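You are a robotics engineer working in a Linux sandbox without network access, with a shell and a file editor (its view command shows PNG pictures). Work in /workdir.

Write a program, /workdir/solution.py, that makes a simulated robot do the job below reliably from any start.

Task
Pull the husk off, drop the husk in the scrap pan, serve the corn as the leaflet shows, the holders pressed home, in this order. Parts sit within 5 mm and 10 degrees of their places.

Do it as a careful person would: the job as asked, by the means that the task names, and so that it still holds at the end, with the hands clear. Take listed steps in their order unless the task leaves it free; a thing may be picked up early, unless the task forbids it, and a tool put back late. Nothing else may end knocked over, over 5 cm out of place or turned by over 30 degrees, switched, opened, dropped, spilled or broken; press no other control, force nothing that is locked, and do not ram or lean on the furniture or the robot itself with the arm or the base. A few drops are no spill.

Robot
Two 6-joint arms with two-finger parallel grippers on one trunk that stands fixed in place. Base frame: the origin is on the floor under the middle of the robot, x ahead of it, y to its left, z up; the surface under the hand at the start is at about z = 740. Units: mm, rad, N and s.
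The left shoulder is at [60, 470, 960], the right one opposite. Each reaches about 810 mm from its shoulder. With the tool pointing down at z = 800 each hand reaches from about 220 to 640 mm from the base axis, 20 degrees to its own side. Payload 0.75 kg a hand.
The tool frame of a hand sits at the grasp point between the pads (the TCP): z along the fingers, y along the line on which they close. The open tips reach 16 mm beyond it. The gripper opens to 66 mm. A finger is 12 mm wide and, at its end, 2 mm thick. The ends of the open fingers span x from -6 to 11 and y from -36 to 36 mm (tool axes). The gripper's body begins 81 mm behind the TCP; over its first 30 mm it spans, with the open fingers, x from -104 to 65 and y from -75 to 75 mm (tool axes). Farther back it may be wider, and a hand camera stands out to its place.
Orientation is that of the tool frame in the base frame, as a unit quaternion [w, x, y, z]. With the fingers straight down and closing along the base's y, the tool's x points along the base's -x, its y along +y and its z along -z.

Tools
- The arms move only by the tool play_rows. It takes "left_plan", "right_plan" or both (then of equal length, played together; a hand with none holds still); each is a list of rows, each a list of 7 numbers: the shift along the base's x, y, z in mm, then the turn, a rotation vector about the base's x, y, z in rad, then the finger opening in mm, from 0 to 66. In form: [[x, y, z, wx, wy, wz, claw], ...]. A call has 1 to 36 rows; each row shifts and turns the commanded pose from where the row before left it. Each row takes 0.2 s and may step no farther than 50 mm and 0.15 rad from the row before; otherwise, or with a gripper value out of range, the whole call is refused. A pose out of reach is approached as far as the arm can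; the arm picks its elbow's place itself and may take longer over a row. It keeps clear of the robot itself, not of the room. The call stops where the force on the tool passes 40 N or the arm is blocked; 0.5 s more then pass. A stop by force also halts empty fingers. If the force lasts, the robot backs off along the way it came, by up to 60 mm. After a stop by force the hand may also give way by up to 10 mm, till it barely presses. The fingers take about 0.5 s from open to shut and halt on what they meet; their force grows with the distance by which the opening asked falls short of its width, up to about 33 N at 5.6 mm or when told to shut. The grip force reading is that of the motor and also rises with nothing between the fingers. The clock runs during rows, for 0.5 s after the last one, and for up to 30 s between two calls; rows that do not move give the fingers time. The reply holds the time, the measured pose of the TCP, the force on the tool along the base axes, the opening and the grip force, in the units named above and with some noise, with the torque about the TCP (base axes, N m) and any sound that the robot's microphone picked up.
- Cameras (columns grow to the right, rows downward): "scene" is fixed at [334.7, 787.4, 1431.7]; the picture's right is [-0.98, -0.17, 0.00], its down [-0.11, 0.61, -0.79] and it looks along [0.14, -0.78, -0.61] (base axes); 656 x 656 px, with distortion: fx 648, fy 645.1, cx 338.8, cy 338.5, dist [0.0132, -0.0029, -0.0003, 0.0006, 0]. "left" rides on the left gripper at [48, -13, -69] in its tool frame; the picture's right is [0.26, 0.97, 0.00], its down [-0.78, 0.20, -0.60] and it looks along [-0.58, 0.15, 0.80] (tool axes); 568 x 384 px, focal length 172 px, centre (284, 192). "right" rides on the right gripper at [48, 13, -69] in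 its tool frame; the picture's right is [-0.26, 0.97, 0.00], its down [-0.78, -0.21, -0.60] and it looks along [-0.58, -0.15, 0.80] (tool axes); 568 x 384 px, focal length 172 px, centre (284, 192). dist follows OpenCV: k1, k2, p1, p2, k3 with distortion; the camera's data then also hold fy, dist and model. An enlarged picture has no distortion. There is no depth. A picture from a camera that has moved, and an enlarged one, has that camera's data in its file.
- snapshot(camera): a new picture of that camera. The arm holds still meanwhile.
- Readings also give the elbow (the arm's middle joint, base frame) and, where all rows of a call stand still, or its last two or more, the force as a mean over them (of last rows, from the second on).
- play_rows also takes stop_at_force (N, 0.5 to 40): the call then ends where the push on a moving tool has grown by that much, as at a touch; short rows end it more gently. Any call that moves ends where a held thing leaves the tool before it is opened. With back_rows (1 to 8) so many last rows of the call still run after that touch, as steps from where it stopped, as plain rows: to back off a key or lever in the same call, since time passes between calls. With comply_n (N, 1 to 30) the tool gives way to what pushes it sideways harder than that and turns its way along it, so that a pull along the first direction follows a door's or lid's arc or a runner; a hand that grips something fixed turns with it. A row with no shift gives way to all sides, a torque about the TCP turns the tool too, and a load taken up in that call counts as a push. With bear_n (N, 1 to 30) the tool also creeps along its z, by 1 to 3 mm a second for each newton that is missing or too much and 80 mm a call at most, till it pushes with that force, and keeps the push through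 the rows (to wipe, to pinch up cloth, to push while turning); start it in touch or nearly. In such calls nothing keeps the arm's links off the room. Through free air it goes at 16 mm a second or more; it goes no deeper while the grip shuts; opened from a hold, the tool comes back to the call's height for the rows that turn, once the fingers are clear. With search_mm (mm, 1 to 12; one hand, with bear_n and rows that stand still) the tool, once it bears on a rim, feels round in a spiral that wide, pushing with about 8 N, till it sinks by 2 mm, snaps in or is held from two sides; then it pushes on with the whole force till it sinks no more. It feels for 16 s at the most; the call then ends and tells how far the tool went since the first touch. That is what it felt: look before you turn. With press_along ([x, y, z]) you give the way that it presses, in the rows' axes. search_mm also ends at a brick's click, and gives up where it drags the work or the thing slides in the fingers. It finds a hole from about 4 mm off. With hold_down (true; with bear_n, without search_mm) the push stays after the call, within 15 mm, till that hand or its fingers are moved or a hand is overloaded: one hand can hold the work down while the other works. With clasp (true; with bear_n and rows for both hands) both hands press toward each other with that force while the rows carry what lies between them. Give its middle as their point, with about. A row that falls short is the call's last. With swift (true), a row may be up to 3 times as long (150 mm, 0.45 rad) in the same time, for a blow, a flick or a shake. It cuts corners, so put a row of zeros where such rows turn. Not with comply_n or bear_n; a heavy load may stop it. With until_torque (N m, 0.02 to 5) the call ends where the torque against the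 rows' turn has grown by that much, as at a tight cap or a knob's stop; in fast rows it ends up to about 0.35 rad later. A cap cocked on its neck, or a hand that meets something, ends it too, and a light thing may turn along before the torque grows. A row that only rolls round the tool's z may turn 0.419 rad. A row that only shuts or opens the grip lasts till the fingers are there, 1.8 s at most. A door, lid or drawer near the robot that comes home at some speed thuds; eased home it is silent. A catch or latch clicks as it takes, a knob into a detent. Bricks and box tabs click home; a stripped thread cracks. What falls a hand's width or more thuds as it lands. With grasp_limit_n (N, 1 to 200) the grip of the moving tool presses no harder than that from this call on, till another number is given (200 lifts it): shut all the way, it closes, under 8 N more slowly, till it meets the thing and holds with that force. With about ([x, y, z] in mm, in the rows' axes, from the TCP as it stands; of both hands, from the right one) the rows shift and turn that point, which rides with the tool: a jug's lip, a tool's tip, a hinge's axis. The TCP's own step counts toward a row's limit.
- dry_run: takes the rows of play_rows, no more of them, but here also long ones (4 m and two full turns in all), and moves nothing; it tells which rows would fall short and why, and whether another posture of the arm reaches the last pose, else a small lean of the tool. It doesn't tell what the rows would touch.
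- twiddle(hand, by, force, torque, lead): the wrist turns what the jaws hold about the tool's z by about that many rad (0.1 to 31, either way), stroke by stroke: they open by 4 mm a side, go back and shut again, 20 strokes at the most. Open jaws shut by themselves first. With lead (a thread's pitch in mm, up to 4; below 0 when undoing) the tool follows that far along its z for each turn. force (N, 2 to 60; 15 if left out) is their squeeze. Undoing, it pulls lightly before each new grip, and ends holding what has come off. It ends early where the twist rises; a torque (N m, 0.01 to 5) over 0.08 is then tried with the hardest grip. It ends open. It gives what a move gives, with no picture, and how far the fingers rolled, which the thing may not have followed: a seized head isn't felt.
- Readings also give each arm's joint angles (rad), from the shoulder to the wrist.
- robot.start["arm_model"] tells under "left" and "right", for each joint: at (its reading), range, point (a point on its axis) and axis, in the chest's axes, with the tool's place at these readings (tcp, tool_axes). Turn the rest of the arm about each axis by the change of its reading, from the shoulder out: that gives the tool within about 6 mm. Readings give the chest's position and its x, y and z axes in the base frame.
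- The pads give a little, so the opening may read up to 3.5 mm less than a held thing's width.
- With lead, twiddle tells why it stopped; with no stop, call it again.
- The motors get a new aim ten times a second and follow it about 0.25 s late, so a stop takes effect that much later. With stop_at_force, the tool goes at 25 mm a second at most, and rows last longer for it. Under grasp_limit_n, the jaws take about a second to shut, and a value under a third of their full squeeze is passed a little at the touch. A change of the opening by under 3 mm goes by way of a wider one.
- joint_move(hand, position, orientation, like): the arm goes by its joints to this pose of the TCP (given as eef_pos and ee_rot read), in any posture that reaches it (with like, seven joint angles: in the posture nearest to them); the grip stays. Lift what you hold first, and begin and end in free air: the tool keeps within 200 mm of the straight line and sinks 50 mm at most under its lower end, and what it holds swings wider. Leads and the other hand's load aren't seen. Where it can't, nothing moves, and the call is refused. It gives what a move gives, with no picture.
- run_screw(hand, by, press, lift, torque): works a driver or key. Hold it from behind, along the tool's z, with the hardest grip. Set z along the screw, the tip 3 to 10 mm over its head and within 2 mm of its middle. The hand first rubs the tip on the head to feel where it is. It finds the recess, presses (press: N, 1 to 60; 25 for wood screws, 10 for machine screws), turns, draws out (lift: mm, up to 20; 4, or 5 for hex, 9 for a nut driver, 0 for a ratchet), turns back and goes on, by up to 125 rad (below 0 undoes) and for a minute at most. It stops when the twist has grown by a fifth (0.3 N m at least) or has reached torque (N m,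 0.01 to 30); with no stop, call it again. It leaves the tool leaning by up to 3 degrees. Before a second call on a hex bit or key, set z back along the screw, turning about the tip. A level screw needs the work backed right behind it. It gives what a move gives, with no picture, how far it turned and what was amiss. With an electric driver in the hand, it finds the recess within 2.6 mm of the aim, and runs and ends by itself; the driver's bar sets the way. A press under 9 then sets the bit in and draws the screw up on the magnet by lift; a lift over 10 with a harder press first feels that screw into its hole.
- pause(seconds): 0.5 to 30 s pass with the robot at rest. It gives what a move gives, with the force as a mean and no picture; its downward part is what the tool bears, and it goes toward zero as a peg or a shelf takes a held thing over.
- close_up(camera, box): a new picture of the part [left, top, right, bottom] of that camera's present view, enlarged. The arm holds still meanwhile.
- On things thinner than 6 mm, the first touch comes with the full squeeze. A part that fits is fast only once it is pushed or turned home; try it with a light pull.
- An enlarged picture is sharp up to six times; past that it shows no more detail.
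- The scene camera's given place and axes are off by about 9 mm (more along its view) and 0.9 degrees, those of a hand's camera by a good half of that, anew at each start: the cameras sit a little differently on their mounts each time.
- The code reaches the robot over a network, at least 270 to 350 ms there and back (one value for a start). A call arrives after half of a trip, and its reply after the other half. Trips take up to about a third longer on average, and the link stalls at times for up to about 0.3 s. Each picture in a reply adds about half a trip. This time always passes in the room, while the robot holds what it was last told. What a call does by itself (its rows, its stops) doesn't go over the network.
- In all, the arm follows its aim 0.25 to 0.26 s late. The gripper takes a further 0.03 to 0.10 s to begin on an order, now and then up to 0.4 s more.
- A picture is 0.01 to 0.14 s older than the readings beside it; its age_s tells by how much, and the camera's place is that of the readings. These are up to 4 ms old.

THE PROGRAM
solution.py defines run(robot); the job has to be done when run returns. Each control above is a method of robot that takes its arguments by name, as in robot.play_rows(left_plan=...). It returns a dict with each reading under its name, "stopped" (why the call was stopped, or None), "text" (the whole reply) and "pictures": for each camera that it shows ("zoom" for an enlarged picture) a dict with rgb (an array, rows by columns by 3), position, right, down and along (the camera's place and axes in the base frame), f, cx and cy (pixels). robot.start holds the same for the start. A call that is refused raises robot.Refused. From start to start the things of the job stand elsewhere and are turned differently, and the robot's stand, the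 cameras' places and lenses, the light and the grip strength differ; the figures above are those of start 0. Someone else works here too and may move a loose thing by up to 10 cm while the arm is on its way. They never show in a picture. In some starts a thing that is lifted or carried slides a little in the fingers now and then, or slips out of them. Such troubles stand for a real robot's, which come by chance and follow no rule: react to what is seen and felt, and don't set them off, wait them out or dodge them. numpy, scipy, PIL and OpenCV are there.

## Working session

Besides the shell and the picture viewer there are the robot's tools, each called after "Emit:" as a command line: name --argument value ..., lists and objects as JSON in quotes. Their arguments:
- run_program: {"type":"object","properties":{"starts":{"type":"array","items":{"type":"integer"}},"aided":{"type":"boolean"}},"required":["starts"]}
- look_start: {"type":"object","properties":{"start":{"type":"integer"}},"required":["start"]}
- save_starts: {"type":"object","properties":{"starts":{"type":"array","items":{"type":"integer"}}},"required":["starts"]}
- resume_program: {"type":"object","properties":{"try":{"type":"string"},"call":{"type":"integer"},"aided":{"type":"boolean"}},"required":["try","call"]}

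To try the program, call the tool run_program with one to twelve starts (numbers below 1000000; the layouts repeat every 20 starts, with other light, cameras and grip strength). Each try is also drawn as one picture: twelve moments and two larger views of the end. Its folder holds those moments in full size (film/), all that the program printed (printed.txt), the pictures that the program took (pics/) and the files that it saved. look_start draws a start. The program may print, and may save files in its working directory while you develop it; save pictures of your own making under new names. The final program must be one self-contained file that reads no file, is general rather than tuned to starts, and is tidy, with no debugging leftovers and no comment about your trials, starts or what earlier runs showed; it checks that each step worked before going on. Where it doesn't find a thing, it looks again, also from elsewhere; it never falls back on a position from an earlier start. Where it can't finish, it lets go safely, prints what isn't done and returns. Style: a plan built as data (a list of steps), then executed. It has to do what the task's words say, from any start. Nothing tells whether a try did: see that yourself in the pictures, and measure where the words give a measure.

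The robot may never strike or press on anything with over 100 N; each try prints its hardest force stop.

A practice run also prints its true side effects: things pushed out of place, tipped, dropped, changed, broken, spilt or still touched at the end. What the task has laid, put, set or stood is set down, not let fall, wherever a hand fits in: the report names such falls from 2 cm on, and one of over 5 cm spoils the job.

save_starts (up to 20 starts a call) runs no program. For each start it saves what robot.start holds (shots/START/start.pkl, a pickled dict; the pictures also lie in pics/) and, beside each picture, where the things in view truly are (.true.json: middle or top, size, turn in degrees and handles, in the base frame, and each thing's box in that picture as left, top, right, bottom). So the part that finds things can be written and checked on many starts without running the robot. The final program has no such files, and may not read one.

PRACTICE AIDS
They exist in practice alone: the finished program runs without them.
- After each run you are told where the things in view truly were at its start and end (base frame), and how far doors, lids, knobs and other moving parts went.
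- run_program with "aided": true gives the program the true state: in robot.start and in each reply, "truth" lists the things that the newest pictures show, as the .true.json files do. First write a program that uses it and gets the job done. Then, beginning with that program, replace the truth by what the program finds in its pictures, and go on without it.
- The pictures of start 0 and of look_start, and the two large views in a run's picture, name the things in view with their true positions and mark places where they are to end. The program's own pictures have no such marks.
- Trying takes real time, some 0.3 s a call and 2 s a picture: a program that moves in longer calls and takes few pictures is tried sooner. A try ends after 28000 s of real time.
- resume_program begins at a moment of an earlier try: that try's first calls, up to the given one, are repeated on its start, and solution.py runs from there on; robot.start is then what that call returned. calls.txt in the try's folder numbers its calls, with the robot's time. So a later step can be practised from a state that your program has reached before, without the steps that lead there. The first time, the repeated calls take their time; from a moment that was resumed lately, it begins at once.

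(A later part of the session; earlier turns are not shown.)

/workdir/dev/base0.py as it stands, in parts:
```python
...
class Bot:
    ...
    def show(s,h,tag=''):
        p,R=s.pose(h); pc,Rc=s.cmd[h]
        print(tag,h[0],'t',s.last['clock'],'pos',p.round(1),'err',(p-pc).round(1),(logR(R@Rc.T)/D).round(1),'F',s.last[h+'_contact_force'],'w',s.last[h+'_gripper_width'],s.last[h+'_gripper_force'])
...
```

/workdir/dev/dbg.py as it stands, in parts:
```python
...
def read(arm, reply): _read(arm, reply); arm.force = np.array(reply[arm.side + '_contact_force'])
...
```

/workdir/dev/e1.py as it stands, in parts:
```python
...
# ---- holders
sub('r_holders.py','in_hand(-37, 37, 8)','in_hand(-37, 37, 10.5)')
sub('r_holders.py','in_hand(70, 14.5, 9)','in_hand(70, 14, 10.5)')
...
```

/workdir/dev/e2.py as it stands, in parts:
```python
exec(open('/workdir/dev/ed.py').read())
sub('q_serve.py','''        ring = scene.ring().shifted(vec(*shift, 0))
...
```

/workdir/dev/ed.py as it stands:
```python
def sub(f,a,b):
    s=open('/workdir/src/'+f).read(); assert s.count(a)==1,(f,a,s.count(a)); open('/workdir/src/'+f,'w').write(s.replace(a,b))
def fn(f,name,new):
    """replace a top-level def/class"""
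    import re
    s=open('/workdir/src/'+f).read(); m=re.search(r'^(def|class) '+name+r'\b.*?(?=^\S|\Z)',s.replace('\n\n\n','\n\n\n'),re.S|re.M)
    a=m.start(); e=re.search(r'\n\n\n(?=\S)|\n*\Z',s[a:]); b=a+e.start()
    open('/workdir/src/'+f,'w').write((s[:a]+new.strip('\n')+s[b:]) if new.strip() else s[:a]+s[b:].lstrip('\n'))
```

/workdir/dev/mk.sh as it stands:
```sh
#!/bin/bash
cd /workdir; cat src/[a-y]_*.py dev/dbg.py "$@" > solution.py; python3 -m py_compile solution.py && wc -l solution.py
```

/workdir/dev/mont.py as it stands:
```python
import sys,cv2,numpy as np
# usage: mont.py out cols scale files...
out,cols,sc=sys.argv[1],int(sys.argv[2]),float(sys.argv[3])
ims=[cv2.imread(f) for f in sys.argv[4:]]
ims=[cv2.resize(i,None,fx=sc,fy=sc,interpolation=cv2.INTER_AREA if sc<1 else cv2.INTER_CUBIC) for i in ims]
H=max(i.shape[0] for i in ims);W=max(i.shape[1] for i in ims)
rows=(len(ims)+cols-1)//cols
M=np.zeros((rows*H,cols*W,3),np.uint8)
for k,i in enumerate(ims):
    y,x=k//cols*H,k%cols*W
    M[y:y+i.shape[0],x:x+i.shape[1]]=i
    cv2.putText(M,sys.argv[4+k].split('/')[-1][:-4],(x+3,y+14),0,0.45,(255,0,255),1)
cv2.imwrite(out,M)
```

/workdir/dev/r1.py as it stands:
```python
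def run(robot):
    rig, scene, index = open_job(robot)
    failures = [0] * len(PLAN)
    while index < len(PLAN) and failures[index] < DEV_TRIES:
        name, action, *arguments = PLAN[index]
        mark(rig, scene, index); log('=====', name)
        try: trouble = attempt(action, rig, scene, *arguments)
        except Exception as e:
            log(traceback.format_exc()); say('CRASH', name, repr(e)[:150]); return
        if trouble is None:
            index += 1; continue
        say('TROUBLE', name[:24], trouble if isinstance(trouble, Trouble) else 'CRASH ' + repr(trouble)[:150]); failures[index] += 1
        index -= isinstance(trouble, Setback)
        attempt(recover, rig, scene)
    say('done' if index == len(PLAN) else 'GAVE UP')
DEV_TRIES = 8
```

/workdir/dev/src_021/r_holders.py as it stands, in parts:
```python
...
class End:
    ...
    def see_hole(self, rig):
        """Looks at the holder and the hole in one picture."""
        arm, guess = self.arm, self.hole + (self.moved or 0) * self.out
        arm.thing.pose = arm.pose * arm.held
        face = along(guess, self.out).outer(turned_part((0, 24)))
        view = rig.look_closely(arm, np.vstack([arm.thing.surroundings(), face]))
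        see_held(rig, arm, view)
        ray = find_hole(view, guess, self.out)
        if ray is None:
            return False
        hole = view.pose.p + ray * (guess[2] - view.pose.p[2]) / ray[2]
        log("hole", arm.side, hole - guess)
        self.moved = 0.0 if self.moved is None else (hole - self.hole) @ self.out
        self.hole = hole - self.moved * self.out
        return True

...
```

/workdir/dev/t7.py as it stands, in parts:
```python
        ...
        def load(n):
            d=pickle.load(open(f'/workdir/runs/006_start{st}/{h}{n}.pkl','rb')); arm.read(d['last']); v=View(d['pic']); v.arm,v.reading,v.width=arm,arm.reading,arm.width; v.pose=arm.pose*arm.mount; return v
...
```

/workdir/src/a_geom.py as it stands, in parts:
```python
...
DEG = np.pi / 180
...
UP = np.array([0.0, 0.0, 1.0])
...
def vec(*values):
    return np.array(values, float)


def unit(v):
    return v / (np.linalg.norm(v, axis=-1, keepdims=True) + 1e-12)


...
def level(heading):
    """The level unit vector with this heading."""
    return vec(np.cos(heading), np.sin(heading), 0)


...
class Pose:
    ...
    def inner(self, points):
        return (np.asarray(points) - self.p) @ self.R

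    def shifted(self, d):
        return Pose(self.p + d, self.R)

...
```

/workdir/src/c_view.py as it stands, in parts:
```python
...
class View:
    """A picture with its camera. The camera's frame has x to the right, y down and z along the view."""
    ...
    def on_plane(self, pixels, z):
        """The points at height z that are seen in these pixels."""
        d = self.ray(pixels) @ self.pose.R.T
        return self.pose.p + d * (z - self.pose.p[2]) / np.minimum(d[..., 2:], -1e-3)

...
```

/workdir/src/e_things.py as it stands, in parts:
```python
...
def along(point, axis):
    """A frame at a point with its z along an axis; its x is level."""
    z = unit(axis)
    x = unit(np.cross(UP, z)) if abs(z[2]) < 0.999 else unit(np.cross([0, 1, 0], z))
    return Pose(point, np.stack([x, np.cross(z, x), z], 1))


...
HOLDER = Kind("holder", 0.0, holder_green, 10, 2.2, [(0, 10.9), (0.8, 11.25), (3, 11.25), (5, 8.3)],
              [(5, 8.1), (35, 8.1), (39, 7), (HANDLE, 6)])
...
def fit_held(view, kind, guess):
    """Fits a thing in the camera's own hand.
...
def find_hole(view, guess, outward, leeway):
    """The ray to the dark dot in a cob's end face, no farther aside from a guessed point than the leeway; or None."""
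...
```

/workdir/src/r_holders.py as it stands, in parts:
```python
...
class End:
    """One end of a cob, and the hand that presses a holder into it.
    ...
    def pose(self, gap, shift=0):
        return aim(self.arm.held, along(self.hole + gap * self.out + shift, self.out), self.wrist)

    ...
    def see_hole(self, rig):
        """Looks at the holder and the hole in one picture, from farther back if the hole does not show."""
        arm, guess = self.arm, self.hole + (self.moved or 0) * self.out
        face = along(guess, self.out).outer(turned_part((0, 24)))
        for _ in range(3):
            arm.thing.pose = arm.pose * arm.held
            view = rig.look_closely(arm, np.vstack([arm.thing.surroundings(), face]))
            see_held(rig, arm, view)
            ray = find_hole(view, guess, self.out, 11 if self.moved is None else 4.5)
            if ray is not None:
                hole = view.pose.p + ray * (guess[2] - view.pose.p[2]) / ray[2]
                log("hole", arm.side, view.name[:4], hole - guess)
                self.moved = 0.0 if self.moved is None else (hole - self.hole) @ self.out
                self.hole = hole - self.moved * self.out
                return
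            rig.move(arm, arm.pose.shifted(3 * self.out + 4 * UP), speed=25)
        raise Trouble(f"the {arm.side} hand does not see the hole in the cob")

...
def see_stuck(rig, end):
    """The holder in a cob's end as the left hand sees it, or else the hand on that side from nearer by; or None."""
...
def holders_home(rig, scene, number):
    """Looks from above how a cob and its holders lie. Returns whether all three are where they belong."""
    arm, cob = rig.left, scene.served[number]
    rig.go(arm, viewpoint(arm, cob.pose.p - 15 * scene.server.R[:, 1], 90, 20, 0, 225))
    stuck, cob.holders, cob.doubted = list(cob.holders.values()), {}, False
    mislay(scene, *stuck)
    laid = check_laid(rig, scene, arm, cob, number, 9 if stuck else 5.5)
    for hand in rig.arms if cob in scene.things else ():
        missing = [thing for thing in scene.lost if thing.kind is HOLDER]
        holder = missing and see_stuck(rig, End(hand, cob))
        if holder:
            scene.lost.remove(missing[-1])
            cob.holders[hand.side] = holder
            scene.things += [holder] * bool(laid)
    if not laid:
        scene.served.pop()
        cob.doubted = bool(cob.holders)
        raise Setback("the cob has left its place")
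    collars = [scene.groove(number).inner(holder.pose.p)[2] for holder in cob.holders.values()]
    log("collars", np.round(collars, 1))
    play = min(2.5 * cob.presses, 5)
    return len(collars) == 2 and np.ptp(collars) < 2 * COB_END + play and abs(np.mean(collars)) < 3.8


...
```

```bash
cd /workdir/dev && cat > t80.py <<'E'
exec(open('lib.py').read())
def raw(f):
    d=json.load(open(f+'.json')); d['rgb']=cv2.imread(f+'.png')[:,:,::-1]; return View(d)
P='/workdir/runs/047_start158/pics/'
import inspect
for n in ('466','484','486','488'):
    v=raw(P+n+'_zoom')
    # holder by its colour: collar is about 770 high
    best_=None
    for px in [(300,160),(290,180),(280,200),(270,160)]:
        p=v.on_plane(vec(*px),770.)
        for a in (80,86,92):
            f=fit_held(v,HOLDER,along(p,level(a*DEG)))
            if best_ is None or f.quality>best_.quality: best_=f
    h=best_.pose; out=unit(h.R[:,2]*[1,1,0])
    print(n,round(best_.quality,2),h.p,h.R[:,2],'cam along axis from collar',(v.pose.p-h.p)@out, 'height',v.pose.p[2]-h.p[2])
    row=[]
    for gap in range(14,36,2):
        g=h.p-gap*out
        r=find_hole(v,g,out,4.5); r2=find_hole(v,g,out,11)
        f=lambda r: None if r is None else np.round(along(g,out).inner(v.pose.p+r*(g[2]-v.pose.p[2])/r[2])[[0,2]],1).tolist()
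        row.append((gap,f(r),f(r2)))
    print(row)
E
python3 t80.py; cd ..; cat runs/0{3,4}*_start*/log.txt | grep -a " hole " | sed 's/.*\[//; s/\]//' | awk '{print ($1<0?-$1:$1), $2}' | sort -n | awk '{a[NR]=$1} END{print NR, a[int(NR*.5)], a[int(NR*.9)], a[int(NR*.99)], a[NR]}'
```

```text
466 0.77 [530.86 119.98 771.73] [ 0.01  1.   -0.03] cam along axis from collar 4.534487226233333 height 86.7747279993032
[(14, None, [11.4, 0.6]), (16, None, [-12.5, 2.1]), (18, [1.7, -9.7], [1.7, -9.7]), (20, [1.7, -7.7], [1.7, -7.7]), (22, [1.7, -5.7], [1.7, -5.7]), (24, [1.7, -3.7], [1.7, -3.7]), (26, [1.7, -1.7], [1.7, -1.7]), (28, [1.7, 0.3], [1.7, 0.3]), (30, [1.7, 2.3], [1.7, 2.3]), (32, [1.7, 4.3], [1.7, 4.3]), (34, [1.7, 6.3], [1.7, 6.3])]
484 0.8 [529.03 118.61 774.54] [ 0.    1.   -0.03] cam along axis from collar 1.991465472561175 height 86.05870931950165
[(14, [2.3, -3.7], [2.3, -3.7]), (16, [2.3, -1.7], [2.3, -1.7]), (18, [2.3, 0.3], [2.3, 0.3]), (20, [2.3, 2.3], [2.3, 2.3]), (22, [2.3, 4.3], [2.3, 4.3]), (24, None, [2.3, 6.3]), (26, None, None), (28, None, None), (30, None, None), (32, None, None), (34, None, None)]
486 0.78 [528.74 122.2  780.69] [ 0.    1.   -0.03] cam along axis from collar 2.118132330903006 height 86.11271155093289
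[(14, [0.2, -5.7], [0.2, -5.7]), (16, [0.2, -3.7], [0.2, -3.7]), (18, [0.2, -1.7], [0.2, -1.7]), (20, [0.2, 0.3], [0.2, 0.3]), (22, [0.2, 2.3], [0.2, 2.3]), (24, [0.2, 4.3], [0.2, 4.3]), (26, [-0.1, 6.3], [0.4, 6.3]), (28, None, None), (30, None, None), (32, None, None), (34, None, None)]
488 0.61 [526.26 125.26 776.49] [ 0.    1.   -0.06] cam along axis from collar 2.146848726654985 height 94.21129292579758
[(14, [6.5, -4.0], [15.5, -3.8]), (16, [6.6, -2.0], [-2.1, -8.0]), (18, [-2.1, -6.0], [-2.1, -6.0]), (20, [-2.1, -4.0], [-2.1, -4.0]), (22, [-2.1, -2.0], [-2.1, -2.0]), (24, [-2.1, 0.0], [-2.1, 0.0]), (26, [-2.1, 2.0], [-2.1, 2.0]), (28, [-2.1, 4.0], [-2.1, 4.0]), (30, [-2.1, 6.0], [-2.1, 6.0]), (32, [-2.1, 8.0], [-2.1, 8.0]), (34, None, None)]
406 0.5 1.3 2.7 3.6
```

```bash
cd /workdir && python3 - <<'E'
exec(open('/workdir/dev/ed.py').read())
sub('r_holders.py','''        """Looks at the holder and the hole in one picture, from farther back if the hole does not show."""
''','''        """Looks at the holder and the hole in one picture.

        If the hole does not show, it looks from farther back, for a cob that may have come along with the spike."""
''')
sub('r_holders.py','''        for _ in range(3):
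            arm.thing.pose = arm.pose * arm.held
''','''        for nearer in (0, 4, 8, 0):
            arm.thing.pose = arm.pose * arm.held
''')
sub('r_holders.py','''find_hole(view, guess, self.out, 11 if self.moved is None else 4.5)''','''find_hole(view, guess + nearer * self.out, self.out, 11 if self.moved is None else 4.5)''')
sub('r_holders.py','''arm.pose.shifted(3 * self.out + 4 * UP), speed=25)''','''arm.pose.shifted(5 * self.out + 3.5 * UP), speed=25)''')
sub('r_holders.py','''        holder = missing and see_stuck(rig, End(hand, cob))
''','''        holder = missing and not hand.thing and see_stuck(rig, End(hand, cob))
''')
E
cat src/q_serve.py | sed -n 1,400p
```

```text
# ---------------------------------------------------------------- the server and the cobs

MOST_SHIFT = 40.5       # the server is not slid farther than this from where it was found
LINE_UP = SPIKE + 5     # the gap between collar and cob at which a holder is lined up
PRESS_GRIP = in_hand(70, 17, 6)
COB_DEPTH = 8.5         # how far beyond the TCP a cob is gripped


def crock_grips(arm, point, spread=40):
    heading = heading_of(point - SHOULDER[arm.side])
    return [grip for angle in (-35, -29, -41)
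            for grip in standing_grips(in_hand(angle, 12, 8), heading, spread, 0, 45)]


def laid_by(arm, held, groove):
    """The pose of a cob in a groove for which a hand that holds it so leans toward its own side."""
    return along(groove.p, np.sign(held.R[0, 2]) * INWARD[arm.side] * groove.R[:, 2])


def reach_for(arm, groove, angle, at):
    """The reach that a hand has to spare when it lays a cob in a groove, with this grip on it."""
    held = in_hand(angle, at, COB_DEPTH)
    return arm.spare(aim(held, laid_by(arm, held, groove), UP))


def tightness(rig, scene, server):
    """How tight the rest of the job would be with the server in this pose."""
    trial = copy.copy(scene)
    trial.server, trial.things = server, []
    grooves = [trial.groove(number) for number in range(4)]
    cost = min(0.7 * max(18 - reach_for(rig.left, grooves[-1], 55, 0), 0) ** 2, 400)
    hand = np.vstack([hand_points(LET_GO[HOLDER]), PRESS_GRIP.outer(HOLDER.points)])
    for groove in grooves:
        out = -groove.R[:, 2]
        pose = aim(PRESS_GRIP, along(groove.p + (COB_END + LINE_UP) * out, out), UP)
        cost += 3 * (np.maximum(ROOM - trial.distances(pose.outer(hand))[2:], 0) ** 2).sum()
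    rim = server.outer([(x, y, 5) for x in np.linspace(-PLATE_X, PLATE_X - 15, 12) for y in (-PLATE_Y, PLATE_Y)])
    cost += 5 * (np.maximum(ROOM - trial.distances(rim)[2:], 0) ** 2).sum()
    trial.things, ring = [Thing(COB, groove) for groove in grooves[2:]], trial.ring()
    return cost + min(150, *(choose_setting(trial, arm, CROCK, crock_grips(arm, ring.p), ring)[1] for arm in rig.arms))


def roomier_place(rig, scene):
    """Where to slide the empty server so that the hands have room beside it; None if it may stay."""
    home = scene.server_found
    shifts = sorted((vec(x, y, 0) for x in (0, -12, -24) for y in range(0, 44, 4)), key=np.linalg.norm)
    goal = min((home.shifted(home.R @ shift) for shift in shifts if np.linalg.norm(shift) < MOST_SHIFT),
               key=lambda pose: tightness(rig, scene, pose) + 0.5 * np.linalg.norm(pose.p - home.p))
    gain = tightness(rig, scene, scene.server) - tightness(rig, scene, goal)
    log("slide", home.inner(scene.server.p), home.inner(goal.p), round(gain), round(tightness(rig, scene, goal)))
    too_far = np.linalg.norm(scene.server.p - home.p) > MOST_SHIFT + 4
    return goal if too_far or gain > 40 and np.linalg.norm(goal.p - scene.server.p) > 7 else None


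def make_room(rig, scene):
    """Slides the empty server a little, by its lip, if the hands would lack room beside it."""
    arm = rig.left
    for _ in range(4):
        goal = roomier_place(rig, scene)
        if goal is None:
            return
        empty_hand(rig, scene, arm)
        lips = np.array([(x, 88.4, 0) for x in GROOVES])
        lip = lips[np.abs(unit(lips) @ scene.server.inner(goal.p)).argmax()] + (PLATE_Z + 0.5) * UP
        shift = goal.p - scene.server.p

        def on_lip():
            R = tool_axes(heading_of(scene.server.R[:, 0]) + np.pi, 0)
            return Pose(scene.server.outer(lip) - R @ vec(PAD_X, 0, TIP_Z), R)

        arm.claw = 26
        rig.go(arm, on_lip().shifted(60 * UP))
        check_server(rig, scene, arm)
        if np.linalg.norm(goal.p - scene.server.p - shift) > 12:
            continue
        rig.move(arm, on_lip().shifted(12 * UP), speed=60)
        rig.settle(arm, on_lip().shifted(12 * UP))
        rig.move(arm, on_lip().shifted(-2 * UP), speed=30, free=False)
        if 3 < rig.grip(arm, 0) < 11:
            drag(rig, scene, arm, goal.p - scene.server.p)
        rig.grip(arm, 26)
        rig.move(arm, arm.pose.shifted(70 * UP), speed=90, free=False)
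        check_server(rig, scene, arm)


def drag(rig, scene, arm, shift):
    """Drags the server by a shift, and eases the pull off."""
    start = aimed = arm.pose
    step = 0.7 * shift
    for _ in range(8):
        before, aimed = aimed, aimed.shifted(step)
        rig.ease({arm: arm.step(inverse(arm.side, aimed) - inverse(arm.side, before))})
        rest = shift - (arm.pose.p - start.p) * [1, 1, 0]
        log("drag", rest, arm.force)
        if rest @ unit(shift) < min(4.5, 0.4 * np.linalg.norm(shift)):
            break
        step = rest * min(0.9, 12 / np.linalg.norm(rest))
    scene.move_server(scene.server.shifted(shift - rest))
    rig.move(arm, arm.pose, free=False)


def cob_grips(arm, groove):
    """Grips on a cob for laying it in a groove: in its middle, unless the hand needs more reach.

    Close beside something else, the hand may come down a little to one side."""
    for angles, at in (((62, 55, 48), 0), ((55,), 0), ((55,), 14), ((55,), 28)):
        if reach_for(arm, groove, angles[0], at) > 9:
            break
    helds = [in_hand(angle + 180 * (way < 0), way * at, COB_DEPTH) for way in (1, -1) for angle in angles]
    aside = [Grip(held.shifted(vec(0, mm, 0)), UP, up=60) for mm in (2, -2, 4, -4) for held in helds]
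    return lambda place: [Grip(held, wrist, up=60) for wrist in banked(place) for held in helds] + aside


def check_laid(rig, scene, arm, cob, number, leeway):
    """Looks whether a cob lies in its groove, no farther than the leeway from the middle."""
    check_server(rig, scene, arm)
    cob.placed = False
    if not see(rig, scene, arm, cob):
        mislay(scene, cob)
        return False
    ends = scene.groove(number).inner(cob.pose.outer([(0, 0, -COB_END), (0, 0, COB_END)]))
    log("cob off", ends[:, 0], ends[:, 2].mean())
    cob.placed = np.abs(ends[:, 0]).max() < 6 and abs(ends[:, 2].mean()) < leeway
    return cob.placed


def next_cobs(rig, scene, number):
    """The cobs that may go into a groove, the handiest first. One that lies astray on the server must be next."""
    cobs, groove = find(rig, scene, COB), scene.groove(number).p
    if any(thing.kind is COB for thing in scene.lost):
        raise Trouble("a cob is missing")
    astray = [cob for cob in cobs if server_height(*scene.server.inner(cob.pose.p)[:2]) > 0]
    if astray:
        return [min(astray, key=lambda cob: np.linalg.norm(cob.pose.p - groove))]
    return sorted(cobs, key=lambda cob: np.linalg.norm(cob.pose.p - groove + 100 * scene.server.R[:, 0]))


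def fetch_cob(rig, scene, number):
    """Takes the next cob, if possible with a hand that reaches the groove."""
    groove, cobs = scene.groove(number), next_cobs(rig, scene, number)
    for arm in sorted(rig.arms, key=lambda arm: reach_for(arm, groove, 55, 28) < 3):
        for cob in cobs:
            if choose_grip(scene, arm, cob, cob_grips(arm, groove)):
                return take(rig, scene, arm, cob, cob_grips(arm, groove))
    raise Trouble("no cob is within reach")


def lay_cob(rig, scene, number):
    for arm in rig.arms:
        if arm.thing and arm.thing.kind is not COB:
            empty_hand(rig, scene, arm)
    if not rig.left.thing and not rig.right.thing:
        fetch_cob(rig, scene, number)
    arm, other = rig.arms if rig.left.thing else rig.arms[::-1]

    def place():
        groove = scene.groove(number)
        return laid_by(arm, arm.held, groove.shifted(-INWARD[arm.side] * arm.overshoot * groove.R[:, 2]))

    grips = [Grip(arm.held, wrist) for wrist in banked(place(), (0, 8, -8, 16, -16))]
    grip, _ = choose_setting(scene, arm, COB, grips, place())
    if grip is None:
        others = cob_grips(other, scene.groove(number))
        put_aside(rig, scene, arm, vec(320, -120 * INWARD[arm.side], 0),
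                  lambda spot: 300 * (choose_grip(scene, other, arm.thing, others, spot) is None))
        raise Trouble(f"the {arm.side} hand cannot reach groove {number + 1}")
    carry(rig, scene, arm, grip.pose(place()).shifted(28 * UP))
    expected = scene.server
    see_held(rig, arm, check_server(rig, scene, arm))
    if not number and np.linalg.norm(scene.server.p - expected.p) > 15 and roomier_place(rig, scene):
        raise Setback("the server has been moved to where the hands lack room")
    set_down(rig, arm, grip.wrist, place())
    cob = let_go(rig, scene, arm, up=65)
    cob.pose = laid_by(arm, arm.held, scene.groove(number))
    laid = check_laid(rig, scene, arm, cob, number, 4.2)
    off = INWARD[arm.side] * scene.server.inner(cob.pose.p)[1]
    arm.overshoot = np.clip(arm.overshoot + 0.4 * off * (abs(off) < 9), -4, 5)
    if not laid:
        raise Trouble("the cob does not lie in the middle of its groove")
    scene.served.append(cob)


# ---------------------------------------------------------------- the crock

CROCK_AIMS = [vec(-0.4, 0, 0) + mm * level(a * DEG)
              for mm, angles in ((0, [0]), (2.2, (240, 120, 0, 180, 300, 60)), (4.3, (210, 30, 150, 330, 270, 90)))
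              for a in angles]


def tipping_grips(place):
    """Grips from the top of a lying crock, with which it can be stood up."""
    return lying_grips(place, (43, -43), 8, back=15, up=45)


def turning_grips(place):
    return lying_grips(place, (90, -90, 70, 110), 0, depth=9, up=50)


def see_top(rig, crock):
    """Looks at an end of a lying crock, and points its axis to the end with the butter."""
    arms = sorted(rig.arms, key=lambda arm: INWARD[arm.side] * crock.pose.p[1])
    for arm, aside, end in itertools.product(arms, (0, 30, -30), (crock.axis, -crock.axis)):
        pose = facing(arm, crock.pose.p, tool_axes(heading_of(end) + aside * DEG, -25 * DEG), 250)
        if arm.solve(pose) is None:
            continue
        rig.go(arm, pose)
        view = rig.look_closely(arm, crock.surroundings())
        fit = fit_round(view, CROCK, along(crock.pose.p, end), LYING)
        face = view.sample(view.image, view.project(fit.pose.outer(turned_part((CROCK_HALF, 8)))))
        log("top", view.name[:4], round(fit.quality, 2), np.median(face, 0) * 100, round(float(np.median(corn_yellow(face))), 3))
        if fit.quality > 0.4 and np.median(face.min(1)) < 0.95:
            crock.pose = along(crock.pose.p, end if np.median(corn_yellow(face)) > 0.06 else -end)
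            return
    raise Trouble("it is not seen which end of the crock is its top")


def ready_crock(rig, scene):
    """Finds the crock, and stands it up if it lies on its side. Where its top is out of reach, it is turned first."""
    def tippable(crock, place):
        return any(choose_grip(scene, arm, crock, tipping_grips, place) for arm in rig.arms)

    for _ in range(3):
        for arm in rig.arms:
            if arm.thing:
                put_aside(rig, scene, arm, vec(340, -220 * INWARD[arm.side], 0),
                          lambda place: 0 if stands_in_hand(arm) or tippable(arm.thing, place) else np.inf)
        crock = find(rig, scene, CROCK)[0]
        if crock.upright:
            return
        see_top(rig, crock)
        grips = tipping_grips if tippable(crock, crock.pose) else turning_grips
        arms = sorted(rig.arms, key=lambda arm: INWARD[arm.side] * crock.pose.p[1])
        take(rig, scene, *first_in_reach(scene, arms, [crock], grips), grips)
    raise Trouble("the crock does not stand")


def fetch_crock(rig, scene, arm, held):
    """Gets the crock into this hand, to be held so. If it is out of its reach, the other hand brings it nearer."""
    other = rig.other(arm)

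    def grips(place):
        return standing_grips(held, heading_of(place.p - SHOULDER[arm.side]), 40, 0, 45)

    if not other.thing:
        crock = find(rig, scene, CROCK)[0]
        if not crock.upright:
            raise Setback("the crock lies on its side")
        if not choose_grip(scene, arm, crock, grips):
            take(rig, scene, other, crock, lambda place: crock_grips(other, place.p, 30))
    if other.thing:
        put_aside(rig, scene, other, vec(300, -100 * INWARD[arm.side], 0),
                  lambda place: choose_setting(scene, arm, CROCK, grips(place), place)[1])
    take(rig, scene, arm, find(rig, scene, CROCK)[0], grips)


def seat_crock(rig, scene, arm, wrist):
    """Lowers the crock into the ring; where it meets the rim, it tries a little aside. Returns whether it sank in."""
    carry(rig, scene, arm, aim(arm.held, scene.ring(), wrist).shifted(60 * UP + 82 * wrist))
    check_server(rig, scene, arm)
    see_held(rig, arm)
    rig.move(arm, aim(arm.held, scene.ring(), wrist).shifted(60 * UP), speed=80)
    for shift in CROCK_AIMS:
        set_down(rig, arm, wrist, scene.ring().shifted(shift))
        log("crock at", shift, (arm.pose * arm.held).p - scene.ring().p)
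        if (arm.pose * arm.held).p[2] < scene.ring().p[2] + 4.5:
            return True
    return False


def crock_seated(rig, scene, arm, crock):
    """Looks from above whether the crock stands in the ring, and not on its rim."""
    check_server(rig, scene, arm)
    crock.pose = scene.ring()
    if not see(rig, scene, arm, crock):
        mislay(scene, crock)
        return False
    fit = fit_round(rig.look_closely(arm, crock.surroundings()), CROCK, crock.pose, PERCHED)
    off = fit.pose.p - scene.ring().p
    log("crock off", round(fit.quality, 2), off)
    crock.placed = fit.quality > 0.4 and np.hypot(off[0], off[1]) < 4.5 and off[2] < 4.8
    return crock.placed


def set_crock(rig, scene):
    ring = scene.ring()
    settings = {arm: choose_setting(scene, arm, CROCK, crock_grips(arm, ring.p), ring) for arm in rig.arms}
    arm = min(rig.arms, key=lambda arm: settings[arm][1] + 25 * (arm is rig.left))
    grip = settings[arm][0]
    log("crock by", arm.side, [round(s[1]) if s[0] else None for s in settings.values()])
    if grip is None:
        raise Trouble("neither hand reaches the ring")
    if not arm.thing:
        fetch_crock(rig, scene, arm, grip.held)
    if not seat_crock(rig, scene, arm, grip.wrist):
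        raise Trouble("the crock does not go into the ring")
    if not crock_seated(rig, scene, arm, let_go(rig, scene, arm, up=50)):
        raise Trouble("the crock is not seen to sit in the ring")
```

View /workdir/runs/047_start151/film.png

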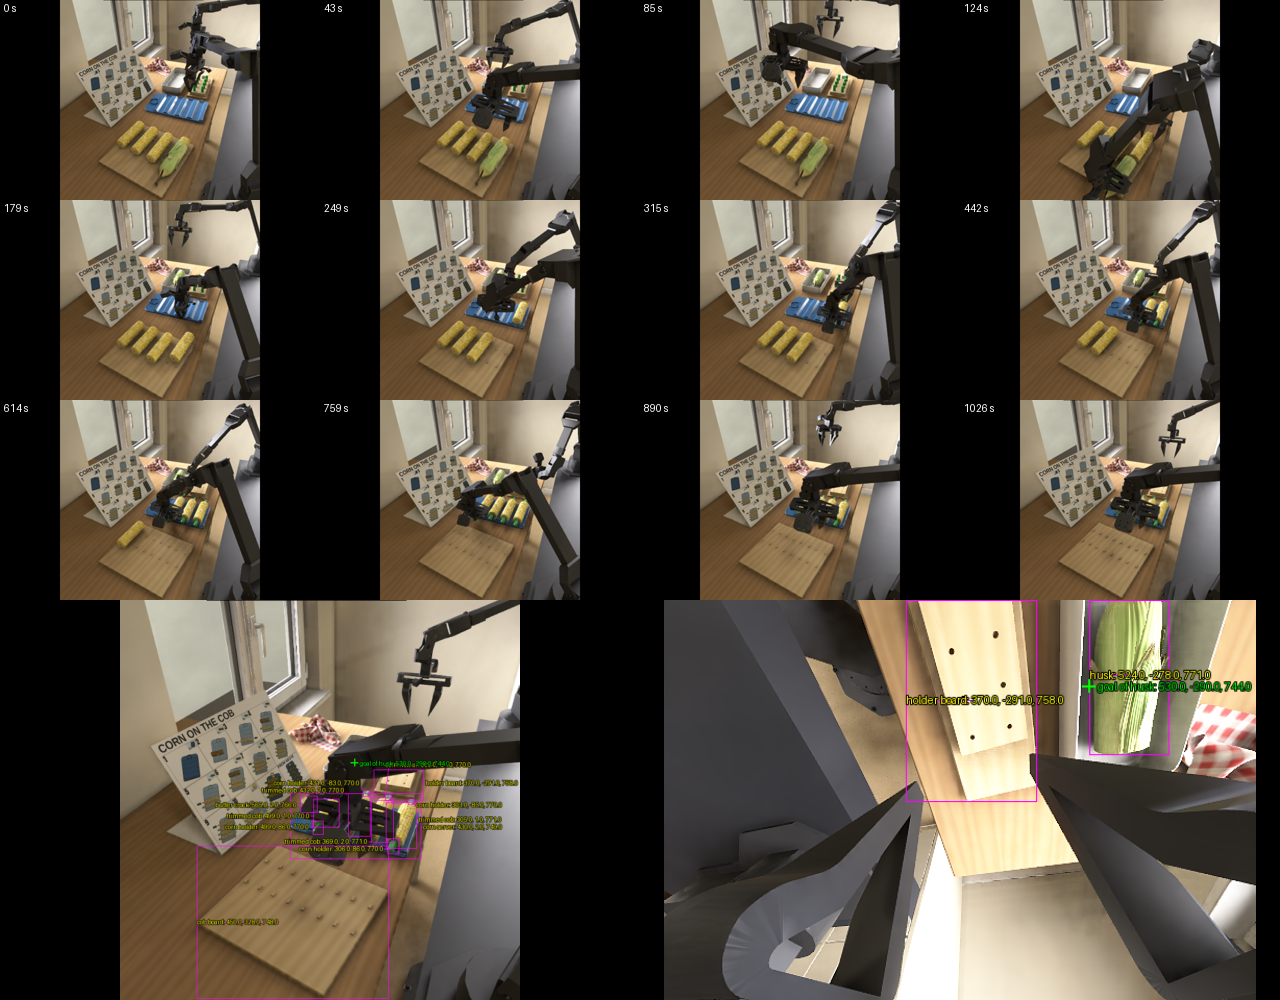

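```bash
cd /workdir && python3 dev/mont.py dev/m1.png 4 0.56 $(for s in 150 151 152 153 154 155 156 157 159; do ls runs/047_start$s/pics/*_left.png | tail -2 | head -1; done) $(ls runs/047_start151/pics/*_zoom.png | tail -3)
```

```text
(no output)
```

View /workdir/dev/m1.png

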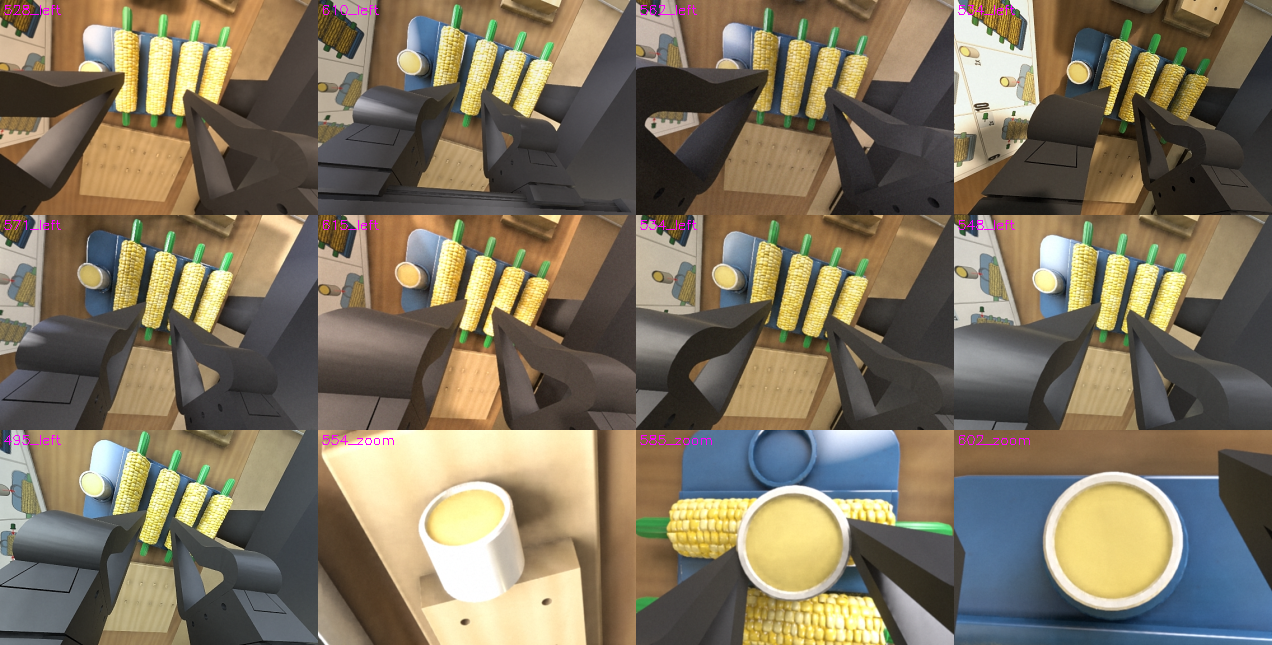

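```bash
cd /workdir && for f in $(grep -al "held thing left\|slipped out" runs/0{2,3,4}*/log.txt runs/047*/printed.txt); do echo $f $(grep -a "Trouble" $f | grep -a "held thing left\|slipped out" | cut -c1-110 | head -2 | tr '\n' '|'); done | cut -c1-260; echo; for f in runs/0{36,37,38}_start*/log.txt; do echo $(dirname $f | cut -d/ -f2) $(grep -a "shut .* crock" $f | sed 's/.*shut//' | tr '\n' '|') $(grep -a "held crock\|held butter" $f | sed 's/.*held//' | tr '\n' '|'); done | cut -c1-220
```

```text
runs/026_start58/log.txt raise Trouble(f"the {arm.thing.kind.name} slipped out of the {arm.side} hand")|<run_path>.Trouble: the holder slipped out of the left hand|
runs/037_start125/log.txt <run_path>.Trouble: a move was cut short: stopped in row 8 (right hand): the held thing left the tool; the com|[974s #538] INJECT FAILED Trouble('a move was cut short: stopped in row 8 (right hand): the held thing left th|
runs/039_start137/log.txt <run_path>.Trouble: a move was cut short: the held thing left the tool|<run_path>.Trouble: a move was cut short: the held thing left the tool|
runs/039_start140/log.txt <run_path>.Trouble: a move was cut short: the held thing left the tool|<run_path>.Trouble: a move was cut short: the held thing left the tool|
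runs/039_start141/log.txt <run_path>.Trouble: a move was cut short: the held thing left the tool|
runs/039_start142/log.txt <run_path>.Trouble: a move was cut short: the held thing left the tool|<run_path>.Trouble: a move was cut short: the held thing left the tool|
runs/039_start143/log.txt <run_path>.Trouble: a move was cut short: the held thing left the tool|<run_path>.Trouble: a move was cut short: the held thing left the tool|
runs/039_start144/log.txt <run_path>.Trouble: a move was cut short: the held thing left the tool|<run_path>.Trouble: a move was cut short: the held thing left the tool|
runs/040_start141/log.txt <run_path>.Trouble: a move was cut short: the held thing left the tool|
runs/040_start145/log.txt <run_path>.Trouble: a move was cut short: the held thing left the tool|<run_path>.Trouble: a move was cut short: stopped in row 9 (left hand): the held thing left the tool; the comm|
runs/040_start146/log.txt <run_path>.Trouble: a move was cut short: the held thing left the tool|
runs/040_start147/log.txt <run_path>.Trouble: a move was cut short: the held thing left the tool|
runs/040_start148/log.txt <run_path>.Trouble: a move was cut short: the held thing left the tool|<run_path>.Trouble: a move was cut short: the held thing left the tool|
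runs/040_start149/log.txt <run_path>.Trouble: a move was cut short: the held thing left the tool|<run_path>.Trouble: a move was cut short: the held thing left the tool|
runs/047_start151/printed.txt Trouble at 'set the butter crock in the ring': a move was cut short: stopped in row 11 (right hand): the held |

036_start125 right crock 42.8 [-0.7 -1.2 0.3]| right crock 42.8 [ 0.8 -0.4 -0.4]| right crock 42.4 [-3.2 -0.6 -2.7]| right crock 42.8 [-0.8 1.3 0.6]| right crock 42.8 [-1.6 0.5 0.3]|
037_start125 right crock 42.8 [ 0.9 -0.1 -0.2]| right crock 43.3 [ 0.7 -0.3 -0.4]| right crock 42.8 [-2. -0.8 -0.6]| right crock 42.4 [ 1.4 0.5 -0.4]| right crock 42.4 [-0.2 -0.7 -1.7]| right crock 42.4 [-2.9 -0.5 -0.9]|
038_start130 right crock 42.5 [1.3 0.2 0.3]| left crock 42.8 [ 1.1 -0.8 -0.6]| crock v113 0.89 [ 1.6 -0.2 -0.3] 35.0|
038_start131 right crock 42.9 [ 1.2 0.5 -0.5]| crock v115 0.75 [ 0.6 0.6 -0.8] 35.0|
038_start132 right crock 42.5 [-1.3 0.2 -0.2]| left crock 42.8 [ 1.6 -0.5 0.8]| crock v106 0.68 [-0.5 -0.4 -2.6] 35.0|
038_start133 right crock 42.8 [1.6 1. 0.8]| left crock 42.5 [ 0.7 -0.2 -0.2]| crock v114 0.92 [-0.6 -0.7 -2. ] 35.0|
038_start134 right crock 42.5 [ 2.7 -1.6 -0.4]| crock v107 0.63 [ 1.2 0.2 -0.4] 35.0|
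038_start135 right crock 42.6 [ 1. -0.6 -0.7]| crock v119 0.73 [ 2.6 0.8 -3.5] 34.0|
038_start136 right crock 42.6 [ 1.3 0.5 -0.1]| left crock 42.6 [ 0.6 0.6 -4.7]| crock v108 0.76 [ 0.1 -0.8 0. ] 35.0|
038_start137
038_start138 right crock 42.2 [ 0.8 0.4 -1.2]| left crock 42.5 [ 1.8 -1.1 0.7]| crock v109 0.87 [ 1.1 -0.2 -1.1] 35.0|
038_start139 right crock 42.8 [1.6 1. 0.3]| crock v119 0.67 [-0.4 0.6 -1.5] 35.0|
```

```bash
cd /workdir && dev/mk.sh dev/r1.py
```

```text
2819 solution.py
```

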